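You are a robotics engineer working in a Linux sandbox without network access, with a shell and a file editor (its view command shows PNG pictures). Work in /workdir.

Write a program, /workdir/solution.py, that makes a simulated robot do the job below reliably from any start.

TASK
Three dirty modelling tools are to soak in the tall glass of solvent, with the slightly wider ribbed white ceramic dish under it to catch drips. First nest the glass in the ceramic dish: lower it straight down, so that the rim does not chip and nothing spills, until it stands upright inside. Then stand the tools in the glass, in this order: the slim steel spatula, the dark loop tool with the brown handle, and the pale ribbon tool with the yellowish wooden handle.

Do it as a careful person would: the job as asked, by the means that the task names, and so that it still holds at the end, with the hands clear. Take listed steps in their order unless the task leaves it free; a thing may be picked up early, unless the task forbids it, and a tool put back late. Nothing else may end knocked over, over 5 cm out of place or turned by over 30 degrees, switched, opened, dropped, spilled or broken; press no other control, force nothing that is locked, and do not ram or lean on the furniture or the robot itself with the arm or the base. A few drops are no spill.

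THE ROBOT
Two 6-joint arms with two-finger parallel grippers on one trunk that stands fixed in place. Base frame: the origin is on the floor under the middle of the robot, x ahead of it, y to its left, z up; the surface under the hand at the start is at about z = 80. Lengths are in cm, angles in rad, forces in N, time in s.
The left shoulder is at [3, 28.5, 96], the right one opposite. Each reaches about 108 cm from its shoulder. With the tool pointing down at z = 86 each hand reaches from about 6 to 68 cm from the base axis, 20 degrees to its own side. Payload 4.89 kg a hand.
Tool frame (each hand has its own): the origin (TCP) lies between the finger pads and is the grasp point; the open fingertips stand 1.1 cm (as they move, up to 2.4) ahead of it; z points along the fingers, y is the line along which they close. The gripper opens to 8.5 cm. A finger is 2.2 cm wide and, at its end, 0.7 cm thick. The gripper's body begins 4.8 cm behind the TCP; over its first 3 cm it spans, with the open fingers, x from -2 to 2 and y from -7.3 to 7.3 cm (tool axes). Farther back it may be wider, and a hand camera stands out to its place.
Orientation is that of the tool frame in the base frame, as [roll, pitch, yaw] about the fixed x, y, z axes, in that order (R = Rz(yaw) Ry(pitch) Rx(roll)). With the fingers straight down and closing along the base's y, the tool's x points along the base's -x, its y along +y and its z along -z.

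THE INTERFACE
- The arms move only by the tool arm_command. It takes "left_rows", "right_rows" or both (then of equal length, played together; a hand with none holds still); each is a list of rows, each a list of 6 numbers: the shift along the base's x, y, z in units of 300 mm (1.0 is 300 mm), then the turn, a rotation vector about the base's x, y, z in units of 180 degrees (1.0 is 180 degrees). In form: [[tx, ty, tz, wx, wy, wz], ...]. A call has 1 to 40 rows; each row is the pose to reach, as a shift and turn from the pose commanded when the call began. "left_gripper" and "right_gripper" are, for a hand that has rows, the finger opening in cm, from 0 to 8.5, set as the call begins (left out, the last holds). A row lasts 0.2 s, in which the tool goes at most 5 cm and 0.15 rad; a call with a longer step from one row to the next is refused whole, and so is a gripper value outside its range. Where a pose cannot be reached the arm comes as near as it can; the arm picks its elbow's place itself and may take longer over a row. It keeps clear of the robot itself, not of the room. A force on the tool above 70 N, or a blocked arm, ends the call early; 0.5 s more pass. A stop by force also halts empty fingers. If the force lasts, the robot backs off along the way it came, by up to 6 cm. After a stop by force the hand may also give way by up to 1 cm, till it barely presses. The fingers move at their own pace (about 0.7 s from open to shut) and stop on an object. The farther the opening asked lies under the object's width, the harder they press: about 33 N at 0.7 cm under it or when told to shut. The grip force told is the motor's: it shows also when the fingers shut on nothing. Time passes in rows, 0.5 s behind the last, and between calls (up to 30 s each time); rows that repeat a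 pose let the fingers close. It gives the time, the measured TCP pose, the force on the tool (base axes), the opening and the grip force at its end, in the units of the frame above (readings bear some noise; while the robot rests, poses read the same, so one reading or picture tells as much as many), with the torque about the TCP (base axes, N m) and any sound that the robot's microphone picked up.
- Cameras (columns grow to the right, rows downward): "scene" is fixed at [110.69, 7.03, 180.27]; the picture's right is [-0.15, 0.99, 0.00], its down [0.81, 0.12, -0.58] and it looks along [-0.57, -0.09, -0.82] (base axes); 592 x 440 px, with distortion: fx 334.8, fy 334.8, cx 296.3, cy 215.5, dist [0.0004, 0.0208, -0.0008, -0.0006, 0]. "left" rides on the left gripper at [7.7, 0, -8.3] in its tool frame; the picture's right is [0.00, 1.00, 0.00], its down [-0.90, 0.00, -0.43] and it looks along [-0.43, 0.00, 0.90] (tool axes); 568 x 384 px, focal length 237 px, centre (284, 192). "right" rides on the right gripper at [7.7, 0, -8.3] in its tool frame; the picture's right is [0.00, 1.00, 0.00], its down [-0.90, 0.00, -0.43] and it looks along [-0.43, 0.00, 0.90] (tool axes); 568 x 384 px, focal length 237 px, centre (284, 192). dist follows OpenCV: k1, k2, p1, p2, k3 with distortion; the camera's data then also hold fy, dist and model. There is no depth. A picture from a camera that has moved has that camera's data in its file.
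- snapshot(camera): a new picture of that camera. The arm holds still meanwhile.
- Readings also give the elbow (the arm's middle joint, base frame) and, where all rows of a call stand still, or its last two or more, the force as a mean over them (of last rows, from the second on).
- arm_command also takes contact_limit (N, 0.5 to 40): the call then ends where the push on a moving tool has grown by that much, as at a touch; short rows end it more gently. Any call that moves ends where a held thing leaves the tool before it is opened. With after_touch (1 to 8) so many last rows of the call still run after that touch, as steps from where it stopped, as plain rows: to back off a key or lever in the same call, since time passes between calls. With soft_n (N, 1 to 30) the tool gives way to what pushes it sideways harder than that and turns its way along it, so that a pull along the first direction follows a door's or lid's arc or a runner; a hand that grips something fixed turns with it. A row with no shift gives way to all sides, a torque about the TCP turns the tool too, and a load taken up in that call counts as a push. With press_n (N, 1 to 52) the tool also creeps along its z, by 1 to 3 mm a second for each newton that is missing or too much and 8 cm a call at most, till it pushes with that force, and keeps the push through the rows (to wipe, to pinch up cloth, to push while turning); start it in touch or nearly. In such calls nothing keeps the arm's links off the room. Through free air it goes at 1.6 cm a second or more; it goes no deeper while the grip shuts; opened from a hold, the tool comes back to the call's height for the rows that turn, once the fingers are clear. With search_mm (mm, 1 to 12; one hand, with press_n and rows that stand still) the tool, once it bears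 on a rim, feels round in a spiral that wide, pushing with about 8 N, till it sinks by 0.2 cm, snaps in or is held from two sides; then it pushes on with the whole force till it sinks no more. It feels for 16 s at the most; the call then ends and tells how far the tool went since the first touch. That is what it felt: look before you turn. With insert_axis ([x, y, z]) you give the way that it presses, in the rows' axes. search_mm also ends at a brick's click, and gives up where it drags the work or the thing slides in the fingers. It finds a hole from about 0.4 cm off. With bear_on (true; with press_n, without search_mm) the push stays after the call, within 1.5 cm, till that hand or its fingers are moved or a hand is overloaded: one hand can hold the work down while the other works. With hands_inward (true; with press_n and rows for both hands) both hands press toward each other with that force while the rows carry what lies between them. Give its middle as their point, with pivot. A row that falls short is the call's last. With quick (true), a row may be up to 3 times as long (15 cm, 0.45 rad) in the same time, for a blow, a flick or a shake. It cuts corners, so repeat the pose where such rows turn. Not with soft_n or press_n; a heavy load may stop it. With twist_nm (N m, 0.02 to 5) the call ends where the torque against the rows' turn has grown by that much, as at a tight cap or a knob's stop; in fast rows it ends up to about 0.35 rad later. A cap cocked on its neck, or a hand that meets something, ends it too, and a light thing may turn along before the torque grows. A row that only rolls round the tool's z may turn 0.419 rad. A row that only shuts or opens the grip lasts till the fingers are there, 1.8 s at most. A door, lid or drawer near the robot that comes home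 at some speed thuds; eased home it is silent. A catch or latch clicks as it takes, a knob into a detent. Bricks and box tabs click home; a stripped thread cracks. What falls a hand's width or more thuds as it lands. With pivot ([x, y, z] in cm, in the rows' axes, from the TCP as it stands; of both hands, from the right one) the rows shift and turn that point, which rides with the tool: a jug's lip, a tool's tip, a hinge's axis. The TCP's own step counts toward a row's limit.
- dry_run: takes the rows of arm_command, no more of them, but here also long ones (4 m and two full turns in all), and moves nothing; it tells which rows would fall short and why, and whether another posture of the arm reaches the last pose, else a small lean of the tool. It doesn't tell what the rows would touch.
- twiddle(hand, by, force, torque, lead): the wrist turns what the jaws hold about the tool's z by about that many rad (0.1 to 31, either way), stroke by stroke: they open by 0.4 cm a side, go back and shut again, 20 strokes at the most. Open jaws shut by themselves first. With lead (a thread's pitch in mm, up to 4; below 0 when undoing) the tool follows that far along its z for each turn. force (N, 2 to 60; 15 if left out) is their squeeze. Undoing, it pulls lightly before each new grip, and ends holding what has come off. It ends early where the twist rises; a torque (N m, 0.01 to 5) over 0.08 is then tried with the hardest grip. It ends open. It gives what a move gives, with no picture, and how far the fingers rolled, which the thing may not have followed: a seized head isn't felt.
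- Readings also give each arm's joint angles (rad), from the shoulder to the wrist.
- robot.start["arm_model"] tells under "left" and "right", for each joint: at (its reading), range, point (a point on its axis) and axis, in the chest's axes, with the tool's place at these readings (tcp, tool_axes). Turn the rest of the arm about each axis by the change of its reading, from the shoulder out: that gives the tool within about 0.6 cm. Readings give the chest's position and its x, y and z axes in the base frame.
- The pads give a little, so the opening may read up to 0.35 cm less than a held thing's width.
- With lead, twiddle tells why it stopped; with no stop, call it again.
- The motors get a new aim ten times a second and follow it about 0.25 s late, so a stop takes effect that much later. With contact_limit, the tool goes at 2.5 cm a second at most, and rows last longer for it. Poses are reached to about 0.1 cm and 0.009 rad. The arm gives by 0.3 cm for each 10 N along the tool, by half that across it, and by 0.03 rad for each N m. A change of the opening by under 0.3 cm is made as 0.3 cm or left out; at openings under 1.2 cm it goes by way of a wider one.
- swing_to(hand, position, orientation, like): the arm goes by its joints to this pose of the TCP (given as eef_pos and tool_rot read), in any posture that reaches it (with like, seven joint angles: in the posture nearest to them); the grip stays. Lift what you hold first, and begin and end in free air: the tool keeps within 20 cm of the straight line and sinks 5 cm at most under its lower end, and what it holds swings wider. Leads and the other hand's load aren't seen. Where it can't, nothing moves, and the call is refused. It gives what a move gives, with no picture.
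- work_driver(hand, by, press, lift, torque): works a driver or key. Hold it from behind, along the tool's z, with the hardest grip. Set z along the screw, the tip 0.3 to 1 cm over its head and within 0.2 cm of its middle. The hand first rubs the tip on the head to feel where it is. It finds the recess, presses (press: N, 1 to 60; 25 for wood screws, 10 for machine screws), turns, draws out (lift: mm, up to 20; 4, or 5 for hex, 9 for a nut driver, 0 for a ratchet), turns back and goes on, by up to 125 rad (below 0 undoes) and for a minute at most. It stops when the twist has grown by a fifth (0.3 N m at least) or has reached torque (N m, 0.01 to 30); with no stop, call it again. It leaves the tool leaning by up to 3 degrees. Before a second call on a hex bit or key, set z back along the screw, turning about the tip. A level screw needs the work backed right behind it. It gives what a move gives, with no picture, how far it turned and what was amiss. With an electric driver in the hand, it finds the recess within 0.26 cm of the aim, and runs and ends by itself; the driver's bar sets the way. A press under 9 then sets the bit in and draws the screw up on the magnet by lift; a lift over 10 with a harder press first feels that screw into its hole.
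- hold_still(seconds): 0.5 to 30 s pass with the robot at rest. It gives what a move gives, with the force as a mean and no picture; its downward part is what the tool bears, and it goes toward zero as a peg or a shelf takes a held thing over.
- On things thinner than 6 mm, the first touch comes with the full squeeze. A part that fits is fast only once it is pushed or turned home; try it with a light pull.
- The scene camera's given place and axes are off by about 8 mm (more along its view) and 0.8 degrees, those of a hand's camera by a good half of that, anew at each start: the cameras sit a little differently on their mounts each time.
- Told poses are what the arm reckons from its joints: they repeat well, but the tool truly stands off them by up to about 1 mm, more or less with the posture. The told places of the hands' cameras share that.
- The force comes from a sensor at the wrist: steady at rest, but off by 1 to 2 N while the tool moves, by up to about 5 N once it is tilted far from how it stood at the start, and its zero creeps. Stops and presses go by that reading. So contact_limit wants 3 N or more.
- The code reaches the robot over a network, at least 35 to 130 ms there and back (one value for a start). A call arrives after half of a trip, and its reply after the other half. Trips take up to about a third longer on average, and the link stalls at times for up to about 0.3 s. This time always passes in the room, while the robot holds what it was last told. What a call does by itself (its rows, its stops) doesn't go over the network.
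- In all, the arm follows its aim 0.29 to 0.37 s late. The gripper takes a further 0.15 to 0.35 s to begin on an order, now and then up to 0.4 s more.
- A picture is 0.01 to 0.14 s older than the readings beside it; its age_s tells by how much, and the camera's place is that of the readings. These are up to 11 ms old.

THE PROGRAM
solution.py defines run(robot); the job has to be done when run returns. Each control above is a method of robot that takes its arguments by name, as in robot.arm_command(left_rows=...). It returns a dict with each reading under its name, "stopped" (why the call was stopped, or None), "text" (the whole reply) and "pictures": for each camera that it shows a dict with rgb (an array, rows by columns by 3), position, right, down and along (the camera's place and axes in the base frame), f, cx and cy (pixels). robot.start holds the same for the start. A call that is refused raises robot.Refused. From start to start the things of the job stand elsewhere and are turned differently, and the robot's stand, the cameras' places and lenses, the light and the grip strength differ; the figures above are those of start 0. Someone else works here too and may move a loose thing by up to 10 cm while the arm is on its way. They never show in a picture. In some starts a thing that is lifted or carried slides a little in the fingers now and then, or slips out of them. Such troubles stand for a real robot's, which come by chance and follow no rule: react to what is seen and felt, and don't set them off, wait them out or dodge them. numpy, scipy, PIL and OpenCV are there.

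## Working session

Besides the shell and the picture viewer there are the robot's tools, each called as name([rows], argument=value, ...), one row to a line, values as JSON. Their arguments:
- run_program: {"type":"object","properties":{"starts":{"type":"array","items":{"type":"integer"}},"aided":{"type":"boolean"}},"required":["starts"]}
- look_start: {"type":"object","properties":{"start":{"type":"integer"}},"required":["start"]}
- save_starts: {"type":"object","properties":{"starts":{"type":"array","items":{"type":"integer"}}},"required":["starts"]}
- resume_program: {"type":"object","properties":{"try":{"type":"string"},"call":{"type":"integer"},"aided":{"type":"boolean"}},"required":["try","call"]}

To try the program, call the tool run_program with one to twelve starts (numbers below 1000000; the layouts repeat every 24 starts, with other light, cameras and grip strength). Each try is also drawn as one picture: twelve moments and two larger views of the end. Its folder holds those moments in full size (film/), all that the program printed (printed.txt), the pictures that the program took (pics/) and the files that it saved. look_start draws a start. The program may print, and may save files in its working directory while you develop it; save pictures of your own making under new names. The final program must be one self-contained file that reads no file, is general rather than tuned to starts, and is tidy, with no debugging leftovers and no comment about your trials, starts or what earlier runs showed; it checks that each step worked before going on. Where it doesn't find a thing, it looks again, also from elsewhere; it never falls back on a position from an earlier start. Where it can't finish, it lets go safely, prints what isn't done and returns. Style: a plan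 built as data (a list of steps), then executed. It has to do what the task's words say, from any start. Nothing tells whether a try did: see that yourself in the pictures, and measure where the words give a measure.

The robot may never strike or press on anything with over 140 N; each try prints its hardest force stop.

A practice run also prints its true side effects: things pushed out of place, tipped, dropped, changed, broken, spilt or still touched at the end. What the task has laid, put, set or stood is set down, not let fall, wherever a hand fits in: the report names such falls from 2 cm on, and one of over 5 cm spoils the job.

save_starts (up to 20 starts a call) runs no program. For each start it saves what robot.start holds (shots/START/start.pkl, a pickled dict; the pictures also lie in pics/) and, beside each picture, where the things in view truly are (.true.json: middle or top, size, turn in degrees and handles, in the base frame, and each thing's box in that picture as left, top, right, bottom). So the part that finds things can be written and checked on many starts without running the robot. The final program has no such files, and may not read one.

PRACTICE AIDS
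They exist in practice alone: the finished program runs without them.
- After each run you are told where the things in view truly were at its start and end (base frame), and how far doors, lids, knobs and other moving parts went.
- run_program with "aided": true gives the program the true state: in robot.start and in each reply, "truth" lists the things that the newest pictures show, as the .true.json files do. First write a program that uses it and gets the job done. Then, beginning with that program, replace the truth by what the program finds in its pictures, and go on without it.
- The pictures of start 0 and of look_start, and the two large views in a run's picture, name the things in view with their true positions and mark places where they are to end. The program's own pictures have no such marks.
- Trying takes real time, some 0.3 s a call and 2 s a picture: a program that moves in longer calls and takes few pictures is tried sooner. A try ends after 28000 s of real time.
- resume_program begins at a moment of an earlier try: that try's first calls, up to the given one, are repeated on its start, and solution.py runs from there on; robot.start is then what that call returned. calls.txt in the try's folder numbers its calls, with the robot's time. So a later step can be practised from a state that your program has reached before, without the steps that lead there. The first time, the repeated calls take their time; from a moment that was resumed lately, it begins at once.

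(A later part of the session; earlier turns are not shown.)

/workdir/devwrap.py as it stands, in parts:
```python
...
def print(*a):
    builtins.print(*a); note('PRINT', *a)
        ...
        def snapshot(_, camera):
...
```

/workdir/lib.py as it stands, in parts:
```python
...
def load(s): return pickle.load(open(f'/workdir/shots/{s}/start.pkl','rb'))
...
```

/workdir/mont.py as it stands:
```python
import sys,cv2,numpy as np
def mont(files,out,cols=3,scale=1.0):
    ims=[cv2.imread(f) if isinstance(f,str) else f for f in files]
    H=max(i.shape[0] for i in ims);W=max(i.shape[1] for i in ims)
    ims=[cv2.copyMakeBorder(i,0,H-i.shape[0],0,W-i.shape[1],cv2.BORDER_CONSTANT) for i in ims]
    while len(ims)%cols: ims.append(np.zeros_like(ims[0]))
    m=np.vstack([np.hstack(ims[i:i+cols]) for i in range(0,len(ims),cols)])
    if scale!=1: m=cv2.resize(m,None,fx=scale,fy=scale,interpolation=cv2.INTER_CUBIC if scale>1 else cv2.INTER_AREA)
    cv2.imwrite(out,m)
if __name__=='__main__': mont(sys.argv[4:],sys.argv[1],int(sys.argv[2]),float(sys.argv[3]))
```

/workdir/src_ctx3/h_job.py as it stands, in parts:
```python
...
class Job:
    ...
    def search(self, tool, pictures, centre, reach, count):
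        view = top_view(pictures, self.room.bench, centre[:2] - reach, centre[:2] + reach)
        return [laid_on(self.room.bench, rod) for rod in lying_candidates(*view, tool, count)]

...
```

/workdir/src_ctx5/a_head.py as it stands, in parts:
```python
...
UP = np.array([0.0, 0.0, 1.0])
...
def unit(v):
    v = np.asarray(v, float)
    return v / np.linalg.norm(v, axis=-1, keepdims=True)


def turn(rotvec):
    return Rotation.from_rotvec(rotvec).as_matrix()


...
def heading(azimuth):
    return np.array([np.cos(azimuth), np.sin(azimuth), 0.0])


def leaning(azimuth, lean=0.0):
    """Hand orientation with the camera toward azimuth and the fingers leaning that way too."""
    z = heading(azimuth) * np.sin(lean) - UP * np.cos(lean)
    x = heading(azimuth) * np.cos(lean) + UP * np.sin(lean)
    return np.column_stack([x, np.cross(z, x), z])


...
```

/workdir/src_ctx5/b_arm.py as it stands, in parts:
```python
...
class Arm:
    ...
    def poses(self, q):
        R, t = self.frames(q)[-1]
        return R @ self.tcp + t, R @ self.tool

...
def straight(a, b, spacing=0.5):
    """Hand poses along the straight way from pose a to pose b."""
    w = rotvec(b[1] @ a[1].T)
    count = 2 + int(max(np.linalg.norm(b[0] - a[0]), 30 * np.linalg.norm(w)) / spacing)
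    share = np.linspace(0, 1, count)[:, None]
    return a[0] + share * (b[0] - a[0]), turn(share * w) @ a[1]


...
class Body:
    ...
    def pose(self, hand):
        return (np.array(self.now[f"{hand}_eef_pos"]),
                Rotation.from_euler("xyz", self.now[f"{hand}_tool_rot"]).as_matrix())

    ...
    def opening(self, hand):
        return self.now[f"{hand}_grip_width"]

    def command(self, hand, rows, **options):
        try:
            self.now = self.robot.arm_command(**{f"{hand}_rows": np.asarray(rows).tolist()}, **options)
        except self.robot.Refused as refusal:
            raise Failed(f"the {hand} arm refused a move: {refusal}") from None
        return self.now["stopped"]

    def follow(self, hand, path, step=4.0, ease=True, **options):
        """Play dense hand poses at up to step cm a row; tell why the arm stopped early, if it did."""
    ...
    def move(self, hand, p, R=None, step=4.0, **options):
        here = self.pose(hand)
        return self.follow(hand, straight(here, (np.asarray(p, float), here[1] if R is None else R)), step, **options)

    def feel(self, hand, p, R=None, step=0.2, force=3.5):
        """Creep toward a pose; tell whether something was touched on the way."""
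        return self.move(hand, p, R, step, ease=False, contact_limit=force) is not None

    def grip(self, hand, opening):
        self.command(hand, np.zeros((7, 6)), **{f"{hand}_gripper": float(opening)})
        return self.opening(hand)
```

```bash
cd /workdir && cat > exp1.py <<'EOF'

np.set_printoptions(precision=2, suppress=True, linewidth=200)
import pickle
ST = pickle.load(open('/workdir/shots/0/start.pkl', 'rb')) if False else None
class B(Body):
    def __init__(s, robot): s.robot = robot; s.now = robot.start
def report(b, hand, tag, cam=None):
    x = b.robot.snapshot(camera=cam or hand)
    t = [t for t in x.get('truth') or [] if 'ribbon' in t['name']]
    print(tag, 't=%.1f' % b.now['t'], b.pose(hand)[0], 'w', b.opening(hand), 'gf', b.now[hand + '_grip_force'], b.now[hand + '_ft_force'], [(u['centre'], u['yaw'], u['tilt'], u['foot_top_z']) for u in t])
def run(robot):
    b = B(robot); h = 'left'
    report(b, h, 'start')
    for i in range(6):
        b.command(h, np.zeros((3, 6))); report(b, h, 'still')
    for i in range(8):
        s = b.move(h, b.pose(h)[0] + UP * 0.4, step=0.3, ease=False); report(b, h, 'up ' + str(s)[:20])
    for i in range(6):
        b.command(h, np.zeros((10, 6))); report(b, h, 'still')
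EOF
cat src/a_head.py src/b_arm.py exp1.py > solution.py
```

```text
(no output)
```

resume_program(try="runs/020_start60", call=247, aided=true)

```text
start 60: the program ran to its end; ended at 817 s after 41 calls; force stops 0; side effects: ribbon tool is still touched; picture: runs/021_start60/film.png
truly, at the start (base frame, cm): tall glass middle [44.9, -7.5, 87.5], turned -141.0 degrees; spirit dish middle [30.5, 24.2, 82.3], turned 71.0 degrees; steel spatula middle [59.5, -13.8, 85.8], turned -95.0 degrees; dark loop tool middle [92.4, 9.7, 86.8], turned -69.0 degrees; pale ribbon tool middle [93.6, 1.0, 86.4], turned -43.0 degrees; clay nugget middle [66.2, -20.5, 86.0]; purple clay shaper middle [64.0, -13.6, 85.8], turned -107.0 degrees; long-nosed pliers middle [64.3, 15.8, 87.1], turned -121.0 degrees; pliers arm middle [67.5, 16.7, 87.1], turned to 0.0 degrees (shut 0.0, open 32.0); clay twist middle [73.5, -12.8, 87.2]; clay dog model middle [79.6, -4.3, 97.8], turned -67.0 degrees; bamboo board middle [73.8, 10.2, 86.0], turned -69.0 degrees; size list middle [84.7, -22.0, 87.3], its own corners [[68.1, -16.1, 87.4], [74.8, -36.6, 87.3], [101.3, -27.9, 87.1], [94.6, -7.4, 87.3]], 100% lying open; muscle chart middle [84.9, -22.0, 87.4], its own corners [[68.2, -16.1, 87.4], [75.0, -36.6, 87.4], [101.5, -27.9, 87.2], [94.7, -7.3, 87.4]], 100% lying open; clay pellet middle [58.7, 43.2, 81.2]
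truly, at the end (base frame, cm): tall glass middle [30.5, 24.4, 88.3], turned -94.0 degrees; spirit dish middle [30.5, 24.2, 82.3], turned 71.0 degrees; pale ribbon tool middle [86.1, 42.4, 83.5], turned -42.0 degrees; clay lump middle [72.1, 48.1, 81.5]; tool pot middle [91.0, 57.0, 84.9], turned -90.0 degrees; magnifying glass middle [79.0, 71.0, 80.9], turned -82.0 degrees; thick clay roll middle [58.6, 52.0, 81.4]; clay pellet middle [58.7, 43.2, 81.2]; aluminium tray middle [54.5, 50.5, 80.6], turned -86.0 degrees; clay coil middle [54.2, 45.8, 81.0]; clay coil middle [54.8, 55.7, 80.9]; clay pellet middle [50.7, 54.4, 81.1]; clay pellet middle [49.9, 47.7, 81.2]; long-nosed pliers middle [64.3, 15.8, 87.1], turned -121.0 degrees; pliers arm middle [67.5, 16.7, 87.1], turned to 0.0 degrees (shut 0.0, open 32.0); bamboo board middle [73.8, 10.2, 86.0], turned -69.0 degrees
truly, parts that move: pliers arm turns from 0 (shut) to 32 (open) degrees: 0 at the start, 0 to 0 on the way, 0 at the end; calipers leg turns from -10 (shut) to 70 (open) degrees: 0 at the start, 0 to 0 on the way, 0 at the end; plywood turntable turns from 0 (shut) to 360 (open) degrees: 0 at the start, 0 to 0 on the way, 0 at the end
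start t=783.4 [80.1  47.81 82.32] w 1.39 gf 21.1 [0.6, -2.4, 2.0] [([86.1, 42.4, 80.4], -42.0, 14, [79.8, 81.0])]
still t=784.8 [80.1  47.81 82.32] w 1.39 gf 20.3 [0.9, -2.5, 2.1] [([86.1, 42.4, 80.4], -42.0, 14, [79.8, 81.0])]
still t=786.1 [80.1  47.81 82.32] w 1.39 gf 20.5 [0.6, -2.5, 2.1] [([86.1, 42.4, 80.4], -42.0, 14, [79.8, 81.0])]
still t=787.4 [80.1  47.81 82.32] w 1.39 gf 21.0 [0.7, -2.6, 2.1] [([86.1, 42.4, 80.4], -42.0, 14, [79.8, 81.0])]
still t=788.7 [80.1  47.81 82.32] w 1.39 gf 21.1 [0.6, -2.8, 2.0] [([86.1, 42.4, 80.4], -42.0, 14, [79.8, 81.0])]
still t=790.1 [80.1  47.81 82.32] w 1.39 gf 20.9 [0.6, -2.7, 2.1] [([86.1, 42.4, 80.4], -42.0, 14, [79.8, 81.0])]
still t=791.4 [80.1  47.81 82.32] w 1.39 gf 21.3 [0.6, -2.9, 2.2] [([86.1, 42.4, 80.4], -42.0, 14, [79.8, 81.0])]
up None t=792.5 [80.07 47.82 82.67] w 1.39 gf 20.8 [0.5, -3.0, 0.4] [([86.1, 42.4, 80.7], -42.0, 14, [80.1, 81.3])]
up None t=793.6 [80.08 47.84 83.1 ] w 1.39 gf 21.6 [0.3, -3.0, -0.1] [([86.1, 42.4, 81.1], -42.0, 14, [80.5, 81.7])]
up None t=794.8 [80.09 47.82 83.46] w 1.39 gf 20.4 [0.8, -3.0, -0.5] [([86.1, 42.4, 81.5], -42.0, 14, [80.9, 82.1])]
up None t=795.9 [80.1  47.82 83.88] w 1.39 gf 20.5 [0.7, -3.3, 0.2] [([86.1, 42.4, 81.9], -42.0, 14, [81.3, 82.5])]
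up None t=797.0 [80.1  47.83 84.26] w 1.39 gf 20.8 [0.5, -2.8, -0.2] [([86.1, 42.4, 82.3], -42.0, 14, [81.7, 82.9])]
up None t=798.1 [80.12 47.82 84.68] w 1.39 gf 20.9 [0.6, -2.7, 0.1] [([86.1, 42.4, 82.7], -42.0, 14, [82.1, 83.3])]
up None t=799.3 [80.1  47.81 85.08] w 1.39 gf 20.5 [0.7, -2.9, -0.2] [([86.1, 42.4, 83.1], -42.0, 14, [82.5, 83.7])]
up None t=800.4 [80.12 47.82 85.45] w 1.39 gf 20.9 [0.7, -2.7, -0.1] [([86.1, 42.4, 83.5], -42.0, 14, [82.9, 84.1])]
still t=803.1 [80.12 47.82 85.46] w 1.39 gf 20.1 [0.7, -2.8, -0.1] [([86.1, 42.4, 83.5], -42.0, 14, [82.9, 84.1])]
still t=805.8 [80.12 47.82 85.46] w 1.39 gf 21.0 [0.7, -2.7, 0.1] [([86.1, 42.4, 83.5], -42.0, 14, [82.9, 84.1])]
still t=808.6 [80.12 47.82 85.46] w 1.39 gf 20.6 [0.6, -2.6, -0.2] [([86.1, 42.4, 83.5], -42.0, 14, [82.9, 84.1])]
still t=811.3 [80.12 47.82 85.46] w 1.39 gf 20.9 [0.9, -2.7, 0.1] [([86.1, 42.4, 83.5], -42.0, 14, [82.9, 84.1])]
still t=814.0 [80.12 47.82 85.46] w 1.39 gf 20.7 [0.6, -2.8, -0.1] [([86.1, 42.4, 83.5], -42.0, 14, [82.8, 84.1])]
still t=816.7 [80.12 47.82 85.46] w 1.39 gf 20.5 [0.7, -2.3, -0.1] [([86.1, 42.4, 83.5], -42.0, 14, [82.8, 84.1])]
```

```bash
cd /workdir && python - <<'EOF'
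s=open('exp1.py').read().split("def run(robot):")[0]
open('exp0.py','w').write(s)
open('exp1.py','w').write('''def run(robot):
    b = B(robot); h = 'left'; p, R = b.pose(h); back = -R[:, 2] * [1, 1, 0]
    for off in (UP * 1.0, back * 0.8 + UP * 2.6, back * 2 + UP * 3.3, back * 3 + UP * 3.8, back * 3.9 + UP * 4.3):
        s = b.move(h, p + off, step=0.3, ease=False); report(b, h, 'slow ' + str(s)[:20])
        if s: return
    for step in 1.0, 2.5:
        for off in (UP * 3, UP * 3 + back * 10, UP * 3, UP * 3 + R[:, 1] * 8, UP * 3):
            s = b.move(h, p + off, step=step); report(b, h, 'step %s ' % step + str(s)[:20])
            if s: return
''')
EOF
cat src/a_head.py src/b_arm.py exp0.py exp1.py > solution.py
```

```text
(no output)
```

resume_program(try="runs/020_start60", call=247, aided=true)

```text
start 60: the program ran to its end; ended at 814 s after 30 calls; force stops 0; side effects: ribbon tool is still touched; picture: runs/022_start60/film.png
truly, at the start (base frame, cm): tall glass middle [44.9, -7.5, 87.5], turned -141.0 degrees; spirit dish middle [30.5, 24.2, 82.3], turned 71.0 degrees; steel spatula middle [59.5, -13.8, 85.8], turned -95.0 degrees; dark loop tool middle [92.4, 9.7, 86.8], turned -69.0 degrees; pale ribbon tool middle [93.6, 1.0, 86.4], turned -43.0 degrees; clay nugget middle [66.2, -20.5, 86.0]; purple clay shaper middle [64.0, -13.6, 85.8], turned -107.0 degrees; long-nosed pliers middle [64.3, 15.8, 87.1], turned -121.0 degrees; pliers arm middle [67.5, 16.7, 87.1], turned to 0.0 degrees (shut 0.0, open 32.0); clay twist middle [73.5, -12.8, 87.2]; clay dog model middle [79.6, -4.3, 97.8], turned -67.0 degrees; bamboo board middle [73.8, 10.2, 86.0], turned -69.0 degrees; size list middle [84.7, -22.0,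 87.3], its own corners [[68.1, -16.1, 87.4], [74.8, -36.6, 87.3], [101.3, -27.9, 87.1], [94.6, -7.4, 87.3]], 100% lying open; muscle chart middle [84.9, -22.0, 87.4], its own corners [[68.2, -16.1, 87.4], [75.0, -36.6, 87.4], [101.5, -27.9, 87.2], [94.7, -7.3, 87.4]], 100% lying open; clay pellet middle [58.7, 43.2, 81.2]
truly, at the end (base frame, cm): tall glass middle [30.5, 24.4, 88.3], turned -94.0 degrees; spirit dish middle [30.5, 24.2, 82.3], turned 71.0 degrees; pale ribbon tool middle [86.1, 42.4, 83.3], turned -42.0 degrees; clay lump middle [72.1, 48.1, 81.5]; tool pot middle [91.0, 57.0, 84.9], turned -90.0 degrees; magnifying glass middle [79.0, 71.0, 80.9], turned -82.0 degrees; thick clay roll middle [58.6, 52.0, 81.4]; clay pellet middle [58.7, 43.2, 81.2]; aluminium tray middle [54.5, 50.5, 80.6], turned -86.0 degrees; clay coil middle [54.2, 45.8, 81.0]; clay coil middle [54.8, 55.7, 80.9]; clay pellet middle [50.7, 54.4, 81.1]; clay pellet middle [49.9, 47.7, 81.2]; long-nosed pliers middle [64.3, 15.8, 87.1], turned -121.0 degrees; pliers arm middle [67.5, 16.7, 87.1], turned to 0.0 degrees (shut 0.0, open 32.0); bamboo board middle [73.8, 10.2, 86.0], turned -69.0 degrees
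truly, parts that move: pliers arm turns from 0 (shut) to 32 (open) degrees: 0 at the start, 0 to 0 on the way, 0 at the end; calipers leg turns from -10 (shut) to 70 (open) degrees: 0 at the start, 0 to 0 on the way, 0 at the end
slow None t=784.9 [80.08 47.81 83.31] w 1.39 gf 20.8 [0.6, -3.0, 0.0] [([86.1, 42.4, 81.4], -42.0, 14, [80.8, 82.0])]
slow None t=786.8 [79.62 48.26 84.87] w 1.39 gf 20.5 [0.9, -3.2, 0.0] [([85.6, 42.8, 82.9], -42.0, 14, [82.3, 83.5])]
slow None t=788.6 [78.94 48.83 85.66] w 1.39 gf 20.4 [0.9, -3.0, 0.5] [([84.9, 43.4, 83.7], -42.0, 14, [83.1, 84.3])]
slow None t=790.1 [78.32 49.39 86.11] w 1.39 gf 20.3 [1.1, -2.9, 0.2] [([84.3, 44.0, 84.1], -42.0, 14, [83.5, 84.7])]
slow None t=791.4 [77.75 49.94 86.6 ] w 1.39 gf 20.7 [0.5, -3.2, 0.0] [([83.8, 44.5, 84.6], -42.0, 14, [84.0, 85.2])]
step 1.0 None t=793.3 [80.13 47.83 85.38] w 1.39 gf 20.7 [0.2, -2.6, 0.6] [([86.1, 42.4, 83.4], -42.0, 14, [82.8, 84.0])]
step 1.0 None t=796.3 [74.12 53.12 85.32] w 1.39 gf 20.8 [1.1, -3.2, 0.3] [([80.2, 47.7, 83.3], -42.0, 14, [82.7, 83.9])]
step 1.0 None t=799.0 [80.14 47.84 85.26] w 1.39 gf 20.5 [0.4, -3.0, 0.5] [([86.2, 42.4, 83.3], -42.0, 14, [82.7, 83.9])]
step 1.0 None t=801.9 [74.75 41.88 85.32] w 1.39 gf 20.8 [1.0, -2.4, 0.2] [([80.8, 36.5, 83.4], -42.0, 14, [82.7, 84.0])]
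step 1.0 None t=804.6 [80.08 47.78 85.35] w 1.39 gf 20.6 [0.4, -3.1, 0.2] [([86.1, 42.4, 83.4], -42.0, 14, [82.7, 84.0])]
step 2.5 None t=806.2 [80.03 47.84 85.33] w 1.39 gf 20.7 [0.4, -3.1, 0.1] [([86.1, 42.4, 83.3], -42.0, 14, [82.7, 84.0])]
step 2.5 None t=808.1 [74.21 53.14 85.33] w 1.39 gf 20.8 [1.4, -2.6, 0.5] [([80.3, 47.8, 83.3], -42.0, 14, [82.7, 84.0])]
step 2.5 None t=810.0 [80.11 47.81 85.29] w 1.39 gf 21.1 [0.3, -2.3, 0.4] [([86.1, 42.4, 83.3], -42.0, 14, [82.7, 84.0])]
step 2.5 None t=811.9 [74.75 41.87 85.36] w 1.39 gf 20.7 [0.6, -2.3, 0.1] [([80.8, 36.5, 83.4], -42.0, 14, [82.7, 84.0])]
step 2.5 None t=813.9 [80.05 47.82 85.33] w 1.39 gf 20.8 [0.2, -3.1, 0.3] [([86.1, 42.4, 83.3], -42.0, 14, [82.7, 84.0])]
```

```bash
cd /workdir && cat > exp1.py <<'EOF'
def through(poses, spacing=0.5):
    legs = [straight(a, b, spacing) for a, b in zip(poses, poses[1:])]
    return np.vstack([leg[0] for leg in legs]), np.vstack([leg[1] for leg in legs])
def run(robot):
    b = B(robot); h = 'left'; p, R = b.pose(h); back = -R[:, 2] * [1, 1, 0]
    way = [(p + off, R) for off in (0, UP * 1.0, back * 0.8 + UP * 2.6, back * 3.9 + UP * 4.3)]
    s = b.follow(h, through(way), 1.0); report(b, h, 'orig ' + str(s)[:40])
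    print(b.now['text'][-600:])
EOF
cat src/a_head.py src/b_arm.py exp0.py exp1.py > solution.py; ls runs/020_start60 runs/022_start60
```

```text
runs/020_start60:
bench.pkl
calls.txt
film
film.png
log.pkl
log.txt
mounts.pkl
pics
printed.txt
solution.py

runs/022_start60:
calls.txt
film
film.png
pics
printed.txt
solution.py
```

resume_program(try="runs/020_start60", call=247, aided=true)

```text
start 60: the program ran to its end; ended at 786 s after 2 calls; force stops 0; side effects: ribbon tool is still touched; picture: runs/023_start60/film.png
truly, at the start (base frame, cm): tall glass middle [44.9, -7.5, 87.5], turned -141.0 degrees; spirit dish middle [30.5, 24.2, 82.3], turned 71.0 degrees; steel spatula middle [59.5, -13.8, 85.8], turned -95.0 degrees; dark loop tool middle [92.4, 9.7, 86.8], turned -69.0 degrees; pale ribbon tool middle [93.6, 1.0, 86.4], turned -43.0 degrees; clay nugget middle [66.2, -20.5, 86.0]; purple clay shaper middle [64.0, -13.6, 85.8], turned -107.0 degrees; long-nosed pliers middle [64.3, 15.8, 87.1], turned -121.0 degrees; pliers arm middle [67.5, 16.7, 87.1], turned to 0.0 degrees (shut 0.0, open 32.0); clay twist middle [73.5, -12.8, 87.2]; clay dog model middle [79.6, -4.3, 97.8], turned -67.0 degrees; bamboo board middle [73.8, 10.2, 86.0], turned -69.0 degrees; size list middle [84.7, -22.0, 87.3], its own corners [[68.1, -16.1, 87.4], [74.8, -36.6, 87.3], [101.3, -27.9, 87.1], [94.6, -7.4, 87.3]], 100% lying open; muscle chart middle [84.9, -22.0, 87.4], its own corners [[68.2, -16.1, 87.4], [75.0, -36.6, 87.4], [101.5, -27.9, 87.2], [94.7, -7.3, 87.4]], 100% lying open; clay pellet middle [58.7, 43.2, 81.2]
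truly, at the end (base frame, cm): tall glass middle [30.5, 24.4, 88.3], turned -94.0 degrees; spirit dish middle [30.5, 24.2, 82.3], turned 71.0 degrees; pale ribbon tool middle [83.8, 44.5, 84.6], turned -42.0 degrees; clay lump middle [72.1, 48.1, 81.5]; tool pot middle [91.0, 57.0, 84.9], turned -90.0 degrees; magnifying glass middle [79.0, 71.0, 80.9], turned -82.0 degrees; thick clay roll middle [58.6, 52.0, 81.4]; clay pellet middle [58.7, 43.2, 81.2]; aluminium tray middle [54.5, 50.5, 80.6], turned -86.0 degrees; clay coil middle [54.8, 55.7, 80.9]; clay coil middle [54.2, 45.8, 81.0]; clay pellet middle [50.7, 54.4, 81.1]; clay pellet middle [49.9, 47.7, 81.2]; clay pellet middle [49.6, 58.2, 81.0]; long-nosed pliers middle [64.3, 15.8, 87.1], turned -121.0 degrees; pliers arm middle [67.5, 16.7, 87.1], turned to 0.0 degrees (shut 0.0, open 32.0)
truly, parts that move: pliers arm turns from 0 (shut) to 32 (open) degrees: 0 at the start, 0 to 0 on the way, 0 at the end; calipers leg turns from -10 (shut) to 70 (open) degrees: 0 at the start, 0 to 0 on the way, 0 at the end
orig None t=785.7 [77.77 49.91 86.6 ] w 1.39 gf 21.0 [0.9, -2.9, -0.1] [([83.8, 44.5, 84.6], -42.0, 14, [83.9, 85.2])]
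left_grip_width: 1.39
left_grip_force: 21.0
left_joint angles: [-0.567, 0.674, 0.0, 1.822, 2.834, 0.7, 2.002]
left_elbow: [28.68, 55.7, 129.18]
right_eef_pos: [37.97, -50.01, 119.95]
right_tool_rot: [3.14, 0.007, -3.14]
right_ft_force: [-0.5, -0.6, 0.8]
right_torque: [0.11, -0.1, 0.03]
right_grip_width: 8.48
right_grip_force: 0.0
right_joint angles: [-0.668, -0.44, 0.0, 1.763, 1.328, 1.566, -0.668]
right_elbow: [-7.7, -30.3, 134.51]
left joints allow a turn about the tool's z of: [5.061, -1.047]
chest position: [-0.0, -0.0, 95.99]
chest axes: [[1.0, 0.0, 0.0], [0.0, 1.0, 0.0], [0.0, 0.0, 1.0]]
```

```bash
cd /workdir && cat > t40.py <<'EOF'
from lib import *
import re,sys
for f in sorted(sum([glob.glob('runs/%s_start*/log.txt'%n) for n in sys.argv[1:]],[])):
    out=[]; a=None
    for l in open(f):
        m=re.search(r'(pick_up|in_fingers)  -> Rod\((\w).*butt \[(.*?)\] tip \[(.*?)\]',l)
        if m:
            b,t=np.array(m.group(3).split(),float),np.array(m.group(4).split(),float); ang=np.degrees(np.arctan2(*(t-b)[[0,2]]))
            if m.group(1)=='pick_up': a=(b,t,ang)
            else: out.append('%s slide %+.1f swing %+3.0f'%(m.group(2),(b-a[0])@unit(t-b),ang-a[2]))
        if 'STOP' in l: out.append('LOST')
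    gf=''
    try:
        L=pickle.load(open(f[:-3]+'pkl','rb')); gf=[max(e['now']['left_grip_force'],e['now']['right_grip_force']) for e in L if e['tag']=='insert'][::2]
    except Exception: pass
    print(f[5:-8].ljust(13),' | '.join(out),gf)
EOF
python t40.py 019 020
```

```text
019_start11   s slide -0.0 swing  +0 | d slide -0.2 swing  +0 | p slide -0.4 swing  -2 [42.3, 43.9, 43.6]
019_start122  s slide +0.6 swing  -3 | d slide -0.0 swing  -1 | LOST | p slide +0.2 swing  +1 [22.5, 23.6, 23.7]
019_start127  s slide -0.0 swing  +0 | d slide -0.4 swing  -1 | p slide -0.4 swing  +3 [20.4, 21.7, 21.9]
019_start130  s slide -0.0 swing  -1 | d slide -0.0 swing  +1 | p slide -0.0 swing  +1 [27.2, 28.9, 29.0]
019_start137  s slide -0.2 swing  +0 | d slide -0.2 swing  +2 | p slide -0.2 swing  +0 [23.8, 25.0, 24.4]
019_start143  LOST | s slide +0.4 swing  -3 | d slide -0.2 swing  -1 | p slide +0.0 swing  -0 [29.4, 30.5, 30.6]
019_start19   s slide -0.2 swing  -1 | d slide -0.8 swing  -6 | p slide -0.2 swing  +1 
019_start4    s slide -0.2 swing  +0 | d slide -0.2 swing -10 | p slide -0.8 swing  -5 [31.1, 33.7, 31.5]
020_start48   s slide -0.2 swing  -1 | d slide -0.0 swing  -1 | p slide +0.2 swing  +0 [26.1, 27.8, 28.0]
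020_start49   s slide -0.0 swing  -3 | d slide -0.6 swing  -5 | p slide -0.0 swing  +1 [38.2, 39.7, 39.4]
020_start51   s slide -0.8 swing  -1 | d slide -0.4 swing  -1 | LOST | LOST | p slide -0.2 swing  +1 | LOST [39.6, 41.7, 41.8]
020_start53   s slide -0.0 swing  -1 | d slide -0.2 swing  +1 | p slide -0.4 swing  -2 [20.4, 21.7, 20.8]
020_start54   s slide +0.2 swing  -1 | d slide -0.6 swing  -2 | p slide +0.0 swing  +2 [37.9, 39.6, 39.7]
020_start56   s slide -0.8 swing  +1 | LOST | d slide -0.2 swing  -0 | LOST | LOST | p slide +0.4 swing  +5 [20.0, 21.4, 22.0]
020_start57   s slide +0.2 swing  -1 | d slide -1.1 swing -16 | p slide +0.0 swing  +2 [21.1, 23.1, 23.0]
020_start60   s slide -0.2 swing  -2 | d slide -1.0 swing  -1 | LOST | LOST | LOST | LOST | p slide +0.0 swing  +1 [19.2, 20.8, 20.5]
```

```bash
cd /workdir && cat > t41.py <<'EOF'
from lib import *
import re,sys
V=lambda s: np.array(s.split(),float)
for f in sorted(sum([glob.glob('runs/%s_start*/log.txt'%n) for n in sys.argv[1:]],[])):
    try: L=pickle.load(open(f[:-3]+'pkl','rb'))
    except Exception: continue
    lines=open(f).read().split('\n'); rows=[]
    for i,l in enumerate(lines):
        m=re.search(r'plan_grasp  -> Grasp\((\w+) ([\d.]+) lean (\d+)',l)
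        if m: hand,grip,lean=m.group(1),float(m.group(2)),m.group(3); row=None
        m=re.search(r'(fit_rod|plan_grasp).*Rod\((\w).*butt \[(.*?)\] tip \[(.*?)\] ([\d.]+)',l)
        if m:
            if m.group(1)=='plan_grasp': seen=float(m.group(5))
            if m.group(1)=='plan_grasp' or float(m.group(5))>0.6*seen: est=V(m.group(3)),V(m.group(4))
        m=re.search(r'pic (\d+) call \d+ \w+ pick_up',l)
        if m: e=L[int(m.group(1))]
        m=re.search(r'pick_up  -> Rod\((\w).*butt \[(.*?)\] tip \[(.*?)\]',l)
        if m:
            R=Rotation.from_euler('xyz',e['now'][hand+'_tool_rot']).as_matrix(); b,t=V(m.group(2)),V(m.group(3))
            p=est[0]+grip*unit(est[1]-est[0])-R@(b+grip*unit(t-b)); c=p+R@PAD_CORNER
            T=[t for t in e['truth'] if t['name'][0]==m.group(1) and ('tool' in t['name'] or 'spat' in t['name']) and 'pot' not in t['name']][0]
            ax=unit((est[1]-est[0])*[1,1,0]); along=(c-T['centre'])@ax+T['size'][0]/2
            row=[m.group(1),'lean',lean,'corner z %.2f'%c[2],'along %.1f'%along,'true',T['centre'][2],T['foot_top_z'],'tilt',T['tilt'],'w',lines[i-1].split('->')[1]]; rows.append(row)
        if 'STOP' in l and rows: rows[-1].append('LOST '+re.search(r'row \d+',l).group(0)+' t+%d'%(int(l.split()[0])-t0))
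        if 'pick_up  ->' in l: t0=int(l.split()[0])
        if 'feel' in l and rows and row is not None and len(row)==12 and 'pale' not in l: row.append('-> '+l.split()[-1])
    for r in rows:
        if r[0]=='p' or 'LOST' in str(r[-1]): print(f[5:-8].ljust(13),*r)
EOF
python t41.py 019 020
```

```text
019_start11   p lean 53 corner z 86.54 along 1.9 true 86.4 [85.0, 87.8] tilt 15 w  0.76  -> 0.76)
019_start122  p lean 53 corner z 86.43 along 2.2 true 86.4 [85.0, 87.8] tilt 15 w  1.29  LOST row 14 t+36
019_start122  p lean 45 corner z 80.05 along 1.7 true 80.4 [79.8, 81.0] tilt 14 w  1.41  -> 1.29)
019_start127  p lean 53 corner z 86.69 along 2.3 true 86.4 [85.0, 87.8] tilt 15 w  0.77  -> 0.77)
019_start130  p lean 53 corner z 86.49 along 2.2 true 86.4 [85.0, 87.8] tilt 15 w  1.33  -> 1.33)
019_start137  p lean 53 corner z 86.47 along 2.1 true 86.4 [85.0, 87.8] tilt 15 w  0.80  -> 0.8)
019_start143  s lean 53 corner z 85.51 along 4.9 true 85.8 [85.5, 86.1] tilt 0 w  0.57  LOST row 7 t+2
019_start143  p lean 53 corner z 86.58 along 2.0 true 86.4 [85.0, 87.8] tilt 15 w  1.32  -> 0.72)
019_start4    p lean 53 corner z 86.55 along 2.1 true 86.4 [85.0, 87.8] tilt 15 w  1.29  -> 0.63)
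020_start48   p lean 53 corner z 86.40 along 1.9 true 86.4 [85.0, 87.8] tilt 15 w  1.32  -> 0.71)
020_start49   p lean 53 corner z 86.49 along 2.0 true 86.4 [85.0, 87.8] tilt 15 w  1.32  -> 1.28)
020_start51   p lean 53 corner z 86.49 along 1.8 true 86.4 [85.0, 87.8] tilt 15 w  1.37  LOST row 19 t+20
020_start51   p lean 53 corner z 80.94 along 2.1 true 80.4 [79.8, 81.0] tilt 14 w  0.67  LOST row 4 t+2
020_start51   p lean 53 corner z 80.04 along 2.2 true 80.4 [79.8, 81.0] tilt 9 w  1.48  LOST row 8 t+34
020_start53   p lean 53 corner z 86.47 along 2.2 true 86.4 [85.0, 87.8] tilt 15 w  1.32  -> 0.64)
020_start54   p lean 53 corner z 86.59 along 2.3 true 86.4 [85.0, 87.8] tilt 15 w  0.79  -> 0.79)
020_start56   d lean 66 corner z 86.47 along 1.6 true 86.8 [86.3, 87.4] tilt 5 w  0.77  LOST row 6 t+2
020_start56   p lean 53 corner z 86.63 along 2.3 true 86.4 [85.0, 87.8] tilt 15 w  1.28  LOST row 6 t+9
020_start56   p lean 53 corner z 86.49 along 2.0 true 86.9 [86.3, 87.5] tilt 14 w  1.41  LOST row 12 t+17
020_start56   p lean 35 corner z 80.08 along 2.0 true 80.4 [79.8, 81.0] tilt 166 w  1.28  -> 0.8)
020_start56   p lean 53 corner z 80.02 along 1.9 true 80.4 [79.8, 81.0] tilt 14 w  0.77  -> 0.77)
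020_start57   p lean 53 corner z 86.49 along 1.9 true 86.4 [85.0, 87.8] tilt 15 w  0.76  -> 0.76)
020_start60   p lean 53 corner z 86.52 along 1.9 true 86.4 [85.0, 87.8] tilt 15 w  1.39  LOST row 24 t+12
020_start60   p lean 53 corner z 80.02 along 1.3 true 80.4 [79.8, 81.0] tilt 14 w  1.39  LOST row 7 t+1
020_start60   p lean 53 corner z 80.04 along 1.2 true 80.4 [79.8, 81.0] tilt 14 w  1.39  LOST row 8 t+3
020_start60   p lean 45 corner z 80.03 along 1.4 true 80.4 [79.8, 81.0] tilt 9 w  1.45  LOST row 8 t+2
020_start60   p lean 35 corner z 80.01 along 3.5 true 80.4 [79.8, 81.0] tilt 9 w  1.45  -> 1.45)
020_start60   p lean 53 corner z 80.00 along 1.8 true 80.4 [79.8, 81.0] tilt 14 w  1.39  -> 1.39)
```

```bash
cd /workdir && grep -n -E "pic .* pick_up" runs/020_start49/log.txt | tail -2 && cat > exp1.py <<'EOF'
def trial(b, h, roll, off, lean=53, along=2.2, opening=2.7, up=0.0):
    x = b.robot.snapshot(camera=h); t = [t for t in x['truth'] if 'ribbon' in t['name']][0]
    az = np.radians(t['yaw']); az += np.pi * (np.cos(az - b.az) < 0); b.az = az
    axis = heading(az); side = np.cross(UP, axis); c = np.array(t['centre'])
    slope = max(0, (t['foot_top_z'][1] - t['foot_top_z'][0] - 1.15)) / 16
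    g = c - axis * (8 - along) + UP * slope * (8 - along) + side * off
    R = turn(axis * np.radians(roll)) @ leaning(az, np.radians(lean)); down = turn(axis * np.radians(roll)) @ -UP
    p = g - R @ np.array([-1.1, 0, 2.4])
    b.grip(h, opening)
    b.move(h, p + UP * 2.0, R, step=1.0)
    b.feel(h, p + UP * 0.6, R, step=0.3)
    b.feel(h, p + down * 1.6, R, step=0.1)
    if up: b.move(h, b.pose(h)[0] + UP * up, step=0.2, ease=False)
    depth = (b.pose(h)[0] - p) @ down
    w = b.grip(h, 0.0); q = b.pose(h)[0]
    b.move(h, q + UP * 1.0, step=0.4); w2 = b.opening(h)
    t2 = [t for t in b.robot.snapshot(camera=h)['truth'] if 'ribbon' in t['name']][0]
    print('roll', roll, 'off', off, 'before', c, t['yaw'], t['tilt'], 'depth %.2f' % depth, 'w', w, w2, 'tilt', t2['tilt'], 'rise %.1f' % (t2['centre'][2] - c[2]))
    b.move(h, q, step=0.4); b.grip(h, opening); b.move(h, q + UP * 2.5, step=1.0)
def run(robot):
    b = B(robot); h = 'left'; b.az = np.radians(-43)
    for roll, off in ((15, 0), (-15, 0), (25, 0), (-25, 0), (0, 0.5), (0, -0.5), (0, 0), (15, 0), (-15, 0), (25, 0), (-25, 0)):
        trial(b, h, roll, off)
EOF
cat src/a_head.py src/b_arm.py exp0.py exp1.py > solution.py
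```

```text
167:  627 1170     pic 76 call 203 left pick_up [84.68 14.73 95.13]
170:  631 1174     pic 77 call 205 left pick_up [87.99 11.46 91.79]
```

resume_program(try="runs/020_start49", call=205, aided=true)

```text
start 49: the program ran to its end; ended at 878 s after 122 calls; force stops 0; side effects: none; picture: runs/024_start49/film.png
truly, at the start (base frame, cm): tall glass middle [29.1, -20.2, 87.5], turned -176.0 degrees; spirit dish middle [27.1, 18.5, 82.3], turned 143.0 degrees; steel spatula middle [59.5, -8.8, 85.8], turned -95.0 degrees; dark loop tool middle [92.4, 14.7, 86.8], turned -69.0 degrees; pale ribbon tool middle [93.6, 6.0, 86.4], turned -43.0 degrees; clay nugget middle [66.2, -15.5, 86.0]; purple clay shaper middle [64.0, -8.6, 85.8], turned -107.0 degrees; long-nosed pliers middle [64.3, 20.8, 87.1], turned -121.0 degrees; pliers arm middle [67.6, 21.7, 87.1], turned to 0.0 degrees (shut 0.0, open 32.0); clay twist middle [73.5, -7.8, 87.2]
truly, at the end (base frame, cm): tall glass middle [27.2, 18.4, 88.3], turned -172.0 degrees; spirit dish middle [27.1, 18.5, 82.3], turned 143.0 degrees; pale ribbon tool middle [94.1, 6.5, 86.5], turned -40.0 degrees; clay strip middle [85.1, -1.8, 87.8]; clay crumb middle [77.9, 4.5, 86.6], turned -28.0 degrees; plywood turntable middle [83.7, -0.1, 84.6], turned to -1.7 degrees (shut 0.0, open 360.0); clay dog model middle [79.2, 0.2, 97.8], turned -71.0 degrees; bamboo board middle [74.2, 15.4, 86.0], turned -70.0 degrees; pliers arm middle [68.2, 22.2, 87.1], turned to 0.0 degrees (shut 0.0, open 32.0); clay twist middle [72.7, -7.9, 87.2]; long-nosed pliers middle [64.9, 21.4, 87.1], turned -123.0 degrees; brown wooden board middle [86.1, -14.6, 86.4], turned -69.0 degrees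; muscle chart middle [84.5, -17.0, 87.4], its own corners [[68.0, -10.7, 87.4], [74.3, -31.4, 87.4], [101.0, -23.3, 87.2], [94.7, -2.6, 87.4]], 100% lying open; size list middle [84.3, -17.0, 87.3], its own corners [[67.8, -10.8, 87.4], [74.1, -31.4, 87.3], [100.8, -23.3, 87.2], [94.5, -2.7, 87.3]], 100% lying open; purple clay shaper middle [63.7, -8.0, 85.8], turned -108.0 degrees; clay nugget middle [65.8, -15.0, 86.0]
truly, parts that move: pliers arm turns from 0 (shut) to 32 (open) degrees: 0 at the start, 0 to 0 on the way, 0 at the end; bench cleaner bottle trigger turns from 0 (shut) to 20 (open) degrees: -0 at the start, -0 to -0 on the way, -0 at the end; calipers leg turns from -10 (shut) to 70 (open) degrees: 0 at the start, 0 to 0 on the way, 0 at the end; plywood turntable turns from 0 (shut) to 360 (open) degrees: 0 at the start, -2.1 to 0 on the way, -1.7 at the end
roll 15 off 0 before [93.6  6.  86.4] -44.0 15 depth 0.12 w 1.48 1.48 tilt 13 rise 1.0
roll -15 off 0 before [93.7  6.  86.4] -45.0 15 depth 0.11 w 0.0 0.0 tilt 6 rise 0.0
roll 25 off 0 before [93.9  6.4 86.4] -33.0 17 depth -0.65 w 0.0 0.0 tilt 17 rise 0.0
roll -25 off 0 before [94.1  6.2 86.4] -34.0 17 depth -0.17 w 0.0 0.0 tilt 14 rise 0.1
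roll 0 off 0.5 before [95.   8.6 86.5] -3.0 25 depth -1.47 w 0.0 0.0 tilt 25 rise 0.0
roll 0 off -0.5 before [95.   8.6 86.5] -3.0 25 depth -2.62 w 0.0 0.0 tilt 25 rise 0.0
roll 0 off 0 before [95.   8.6 86.5] -3.0 25 depth -3.45 w 0.0 0.0 tilt 25 rise 0.0
roll 15 off 0 before [95.   8.6 86.5] -3.0 25 depth 0.07 w 0.0 0.0 tilt 18 rise 0.0
roll -15 off 0 before [94.4  6.8 86.5] -34.0 17 depth 0.26 w 0.68 0.64 tilt 74 rise 1.2
roll 25 off 0 before [94.5  6.7 86.5] -37.0 17 depth -0.01 w 0.0 0.0 tilt 15 rise 0.0
roll -25 off 0 before [93.9  6.2 86.5] -54.0 15 depth -0.04 w 0.0 0.0 tilt 16 rise 0.0
```

```bash
cd /workdir && cat > exp1.py <<'EOF'
def see(b, h):
    return [t for t in b.robot.snapshot(camera=h)['truth'] if 'ribbon' in t['name']][0]
def place(b, h, roll=0, lean=53, along=2.2):
    t = see(b, h)
    az = np.radians(t['yaw']); az += np.pi * (np.cos(az - b.az) < 0); b.az = az
    axis = heading(az); c = np.array(t['centre'])
    slope = max(0, (t['foot_top_z'][1] - t['foot_top_z'][0] - 1.15)) / 16
    g = c - axis * (8 - along) + UP * slope * (8 - along)
    R = turn(axis * np.radians(roll)) @ leaning(az, np.radians(lean))
    p = g - R @ np.array([-1.1, 0, 2.4])
    b.grip(h, 2.7)
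    b.move(h, p + UP * 1.5, R, step=1.0)
    b.feel(h, p - UP * 1.6, R, step=0.12)
    print('placed', c, t['yaw'], t['tilt'], 'depth %.2f' % (p - b.pose(h)[0])[2])
    return b.pose(h)
def run(robot):
    b = B(robot); h = 'left'; b.az = np.radians(-43)
    for offs in ([0] * 6, [0.4, -0.4] * 3):
        p, R = place(b, h)
        for off in offs:
            if off: b.move(h, p + R[:, 1] * off + UP * 0.05, step=0.3, ease=False)
            w = b.grip(h, 0.0); t = see(b, h)
            b.grip(h, 2.7); u = see(b, h)
            print(' off', off, 'w', w, 'tilt', t['tilt'], 'after', u['centre'], u['yaw'], u['tilt'])
        b.move(h, p + UP * 2.5, step=1.0)
EOF
cat src/a_head.py src/b_arm.py exp0.py exp1.py > solution.py
```

```text
(no output)
```

resume_program(try="runs/020_start49", call=205, aided=true)

```text
start 49: the program ran to its end; ended at 724 s after 64 calls; force stops 0; side effects: none; picture: runs/025_start49/film.png
truly, at the start (base frame, cm): tall glass middle [29.1, -20.2, 87.5], turned -176.0 degrees; spirit dish middle [27.1, 18.5, 82.3], turned 143.0 degrees; steel spatula middle [59.5, -8.8, 85.8], turned -95.0 degrees; dark loop tool middle [92.4, 14.7, 86.8], turned -69.0 degrees; pale ribbon tool middle [93.6, 6.0, 86.4], turned -43.0 degrees; clay nugget middle [66.2, -15.5, 86.0]; purple clay shaper middle [64.0, -8.6, 85.8], turned -107.0 degrees; long-nosed pliers middle [64.3, 20.8, 87.1], turned -121.0 degrees; pliers arm middle [67.6, 21.7, 87.1], turned to 0.0 degrees (shut 0.0, open 32.0); clay twist middle [73.5, -7.8, 87.2]
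truly, at the end (base frame, cm): tall glass middle [27.2, 18.4, 88.3], turned -172.0 degrees; spirit dish middle [27.1, 18.5, 82.3], turned 143.0 degrees; pale ribbon tool middle [94.5, 5.7, 86.4], turned -45.0 degrees; clay strip middle [85.4, -1.0, 87.8]; clay crumb middle [77.8, 4.4, 86.6], turned -27.0 degrees; clay dog model middle [79.6, 0.8, 97.8], turned -68.0 degrees; plywood turntable middle [83.7, -0.1, 84.6], turned to -0.7 degrees (shut 0.0, open 360.0); bamboo board middle [73.9, 15.3, 86.0], turned -69.0 degrees; pliers arm middle [67.8, 21.9, 87.1], turned to 0.0 degrees (shut 0.0, open 32.0); clay twist middle [73.5, -7.8, 87.2]; brown wooden board middle [86.3, -14.4, 86.4], turned -68.0 degrees; long-nosed pliers middle [64.5, 21.0, 87.1], turned -122.0 degrees; muscle chart middle [84.8, -17.0, 87.4], its own corners [[68.2, -11.0, 87.4], [74.8, -31.5, 87.4], [101.4, -23.0, 87.2], [94.7, -2.4, 87.4]], 100% lying open; size list middle [84.6, -17.0, 87.3], its own corners [[68.0, -11.0, 87.4], [74.6, -31.6, 87.3], [101.2, -23.0, 87.1], [94.5, -2.5, 87.3]], 100% lying open; purple clay shaper middle [63.9, -8.4, 85.8], turned -107.0 degrees; clay nugget middle [66.1, -15.3, 86.0]
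truly, parts that move: pliers arm turns from 0 (shut) to 32 (open) degrees: 0 at the start, 0 to 0 on the way, 0 at the end; plywood turntable turns from 0 (shut) to 360 (open) degrees: -0 at the start, -0.7 to -0 on the way, -0.7 at the end
placed [93.6  6.  86.4] -44.0 15 depth 0.54
 off 0 w 1.28 tilt 27 after [93.7, 6.1, 86.4] -44.0 15
 off 0 w 1.28 tilt 27 after [93.8, 6.1, 86.4] -43.0 15
 off 0 w 0.8 tilt 93 after [93.3, 5.6, 86.6] -44.0 141
 off 0 w 0.76 tilt 97 after [93.7, 5.7, 86.4] -42.0 171
 off 0 w 1.48 tilt 173 after [93.8, 5.8, 86.4] -44.0 170
 off 0 w 1.48 tilt 170 after [93.8, 5.9, 86.4] -44.0 170
placed [93.8  5.9 86.4] -44.0 170 depth 0.34
 off 0.4 w 1.48 tilt 171 after [93.8, 5.6, 86.4] -43.0 171
 off -0.4 w 1.48 tilt 169 after [94.2, 5.9, 86.4] -46.0 170
 off 0.4 w 1.48 tilt 171 after [94.0, 5.6, 86.4] -41.0 171
 off -0.4 w 1.48 tilt 171 after [94.3, 5.8, 86.4] -45.0 171
 off 0.4 w 1.48 tilt 170 after [94.2, 5.6, 86.4] -41.0 171
 off -0.4 w 1.48 tilt 171 after [94.5, 5.7, 86.4] -45.0 171
```

```bash
cd /workdir && sed -n 186,201p runs/020_start51/log.txt | cut -c1-230; echo; grep -n -B14 -A3 "PRINT Trying" runs/020_start54/log.txt | cut -c1-220; cat > t39.py <<'EOF'
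from lib import *
L=pickle.load(open('runs/020_start51/log.pkl','rb'))
ims=[]
for i in (81,82,87):
    im=cv2.imdecode(L[i]['pic']['rgb'],cv2.IMREAD_UNCHANGED)[...,::-1]
    ims.append(cv2.resize(im[100:384,134:434],None,fx=1.5,fy=1.5,interpolation=cv2.INTER_CUBIC))
cv2.imwrite('v/a.png',np.hstack(ims))
EOF
python t39.py
```

```text
  692 1251     pic 80 call 220 left find_tool/examine [43.51 15.75 93.66]
  692 1273    examine  -> Rod(pale r butt [45.86  6.97 81.01] tip [42.06 22.4  80.34] 0.46) ('guess', 'Rod(pale r butt [44.97  7.93 80.35] tip [39.99 23.03 80.35] 0.69)', 'TRUE [44.1, 15.0, 80.4] yaw 104.0 tilt 14 z [79.8, 81.0]')
  692 1276    plan_insertion  -> Ins(az 16 tilt 14 least -0.81) 
  692 1280    plan_insertion  -> Ins(az 178 tilt 16 least -1.50) 
  692 1280   plan_grasp  -> Grasp(right 2.0 lean 53 twist 0)Rod(pale r butt [45.86  6.97 81.01] tip [42.06 22.4  80.34] 0.46) 
  732 1311    grip  -> 2.74 
  732 1312     pic 81 call 225 right pick_up [46.99  2.3  88.59]
  732 1312    fit_rod  -> Rod(pale r butt [46.17  7.03 81.01] tip [42.29 22.43 80.34] 0.62) 
  735 1315    feel  -> False (array([-0.  , -0.04,  0.01]), [1.5, 1.1, -1.3], 2.74)
  735 1316     pic 82 call 227 right pick_up [46.14  7.09 85.23]
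  735 1316    fit_rod  -> Rod(pale r butt [46.05  7.35 80.99] tip [42.14 22.74 80.32] 0.73) 
  738 1317    feel  -> False (array([ 0.05, -0.05, -0.  ]), [1.4, 1.3, -1.3], 2.74)
  741 1320    feel  -> True (array([0.01, 0.04, 1.16]), [0.9, 1.2, -0.6], 2.74)
  743 1324    grip  -> 0.67 
  743 1324   pick_up  -> Rod(pale r butt [-2.26 -0.    0.74] tip [ 6.64  0.   13.92] 0.73) 
  745 1325 STOP call 231 right stopped in row 4 (right hand): the held thing left the tool; the commanded pose is now the measured one [46.01  7.47 85.04] 0.0 None

200-  756 1354    feel  -> True (array([-0.01,  0.01,  1.31]), [0.0, -1.7, 0.9], 0.79)
201-  758 1357    grip  -> 1.95 
202-  763 1360   insert  -> None 
203-  771 1367     grip  -> 8.48 
204-  775 1370     pic 87 call 239 left stands/look_into_glass [ 37.75   3.98 103.37]
205-  775 1370       MOVED dark loop tool [25.3, 6.2, 87.6] -14.0 91 [81.9, 93.3]
206-  775 1370       MOVED pale ribbon tool [26.7, 7.5, 89.8] -59.0 100 [81.9, 97.7]
207-  780 1375     pic 88 call 241 left stands/look_into_glass [ 39.94   9.97 100.57]
208-  785 1381     pic 89 call 243 left stands/look_into_glass [ 24.87  12.71 107.57]
209-  789 1386     pic 90 call 245 left stands/look_into_glass [ 20.46   7.04 107.7 ]
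210-  794 1391     pic 91 call 247 left stands/look_into_glass [ 24.92   1.18 107.66]
211-  794 1391      fit_rim ['glass'] -> ([26.57  7.22 95.7 ], 0.27) 
212-  794 1391      fit_rim ['glass'] -> ([26.51  7.19 95.7 ], 0.27) 
213-  794 1391     sight ['glass'] -> False (array([26.43,  7.  , 95.7 ]), 'TRUE [26.6, 7.0, 88.3] yaw -60.0 tilt 0 z [80.8, 95.8]')
214:  794 1391 PRINT Trying to stand the pale ribbon tool in the glass: the glass and the dish are not to be seen where they were.
215-  798 1396     pic 92 call 249 left stands/look_into_glass [ 37.76  10.1  103.39]
216-  804 1402     pic 93 call 251 left stands/look_into_glass [ 36.61  12.82 103.49]
217-  808 1406     pic 94 call 253 left stands/look_into_glass [ 21.25  10.02 107.64]
```

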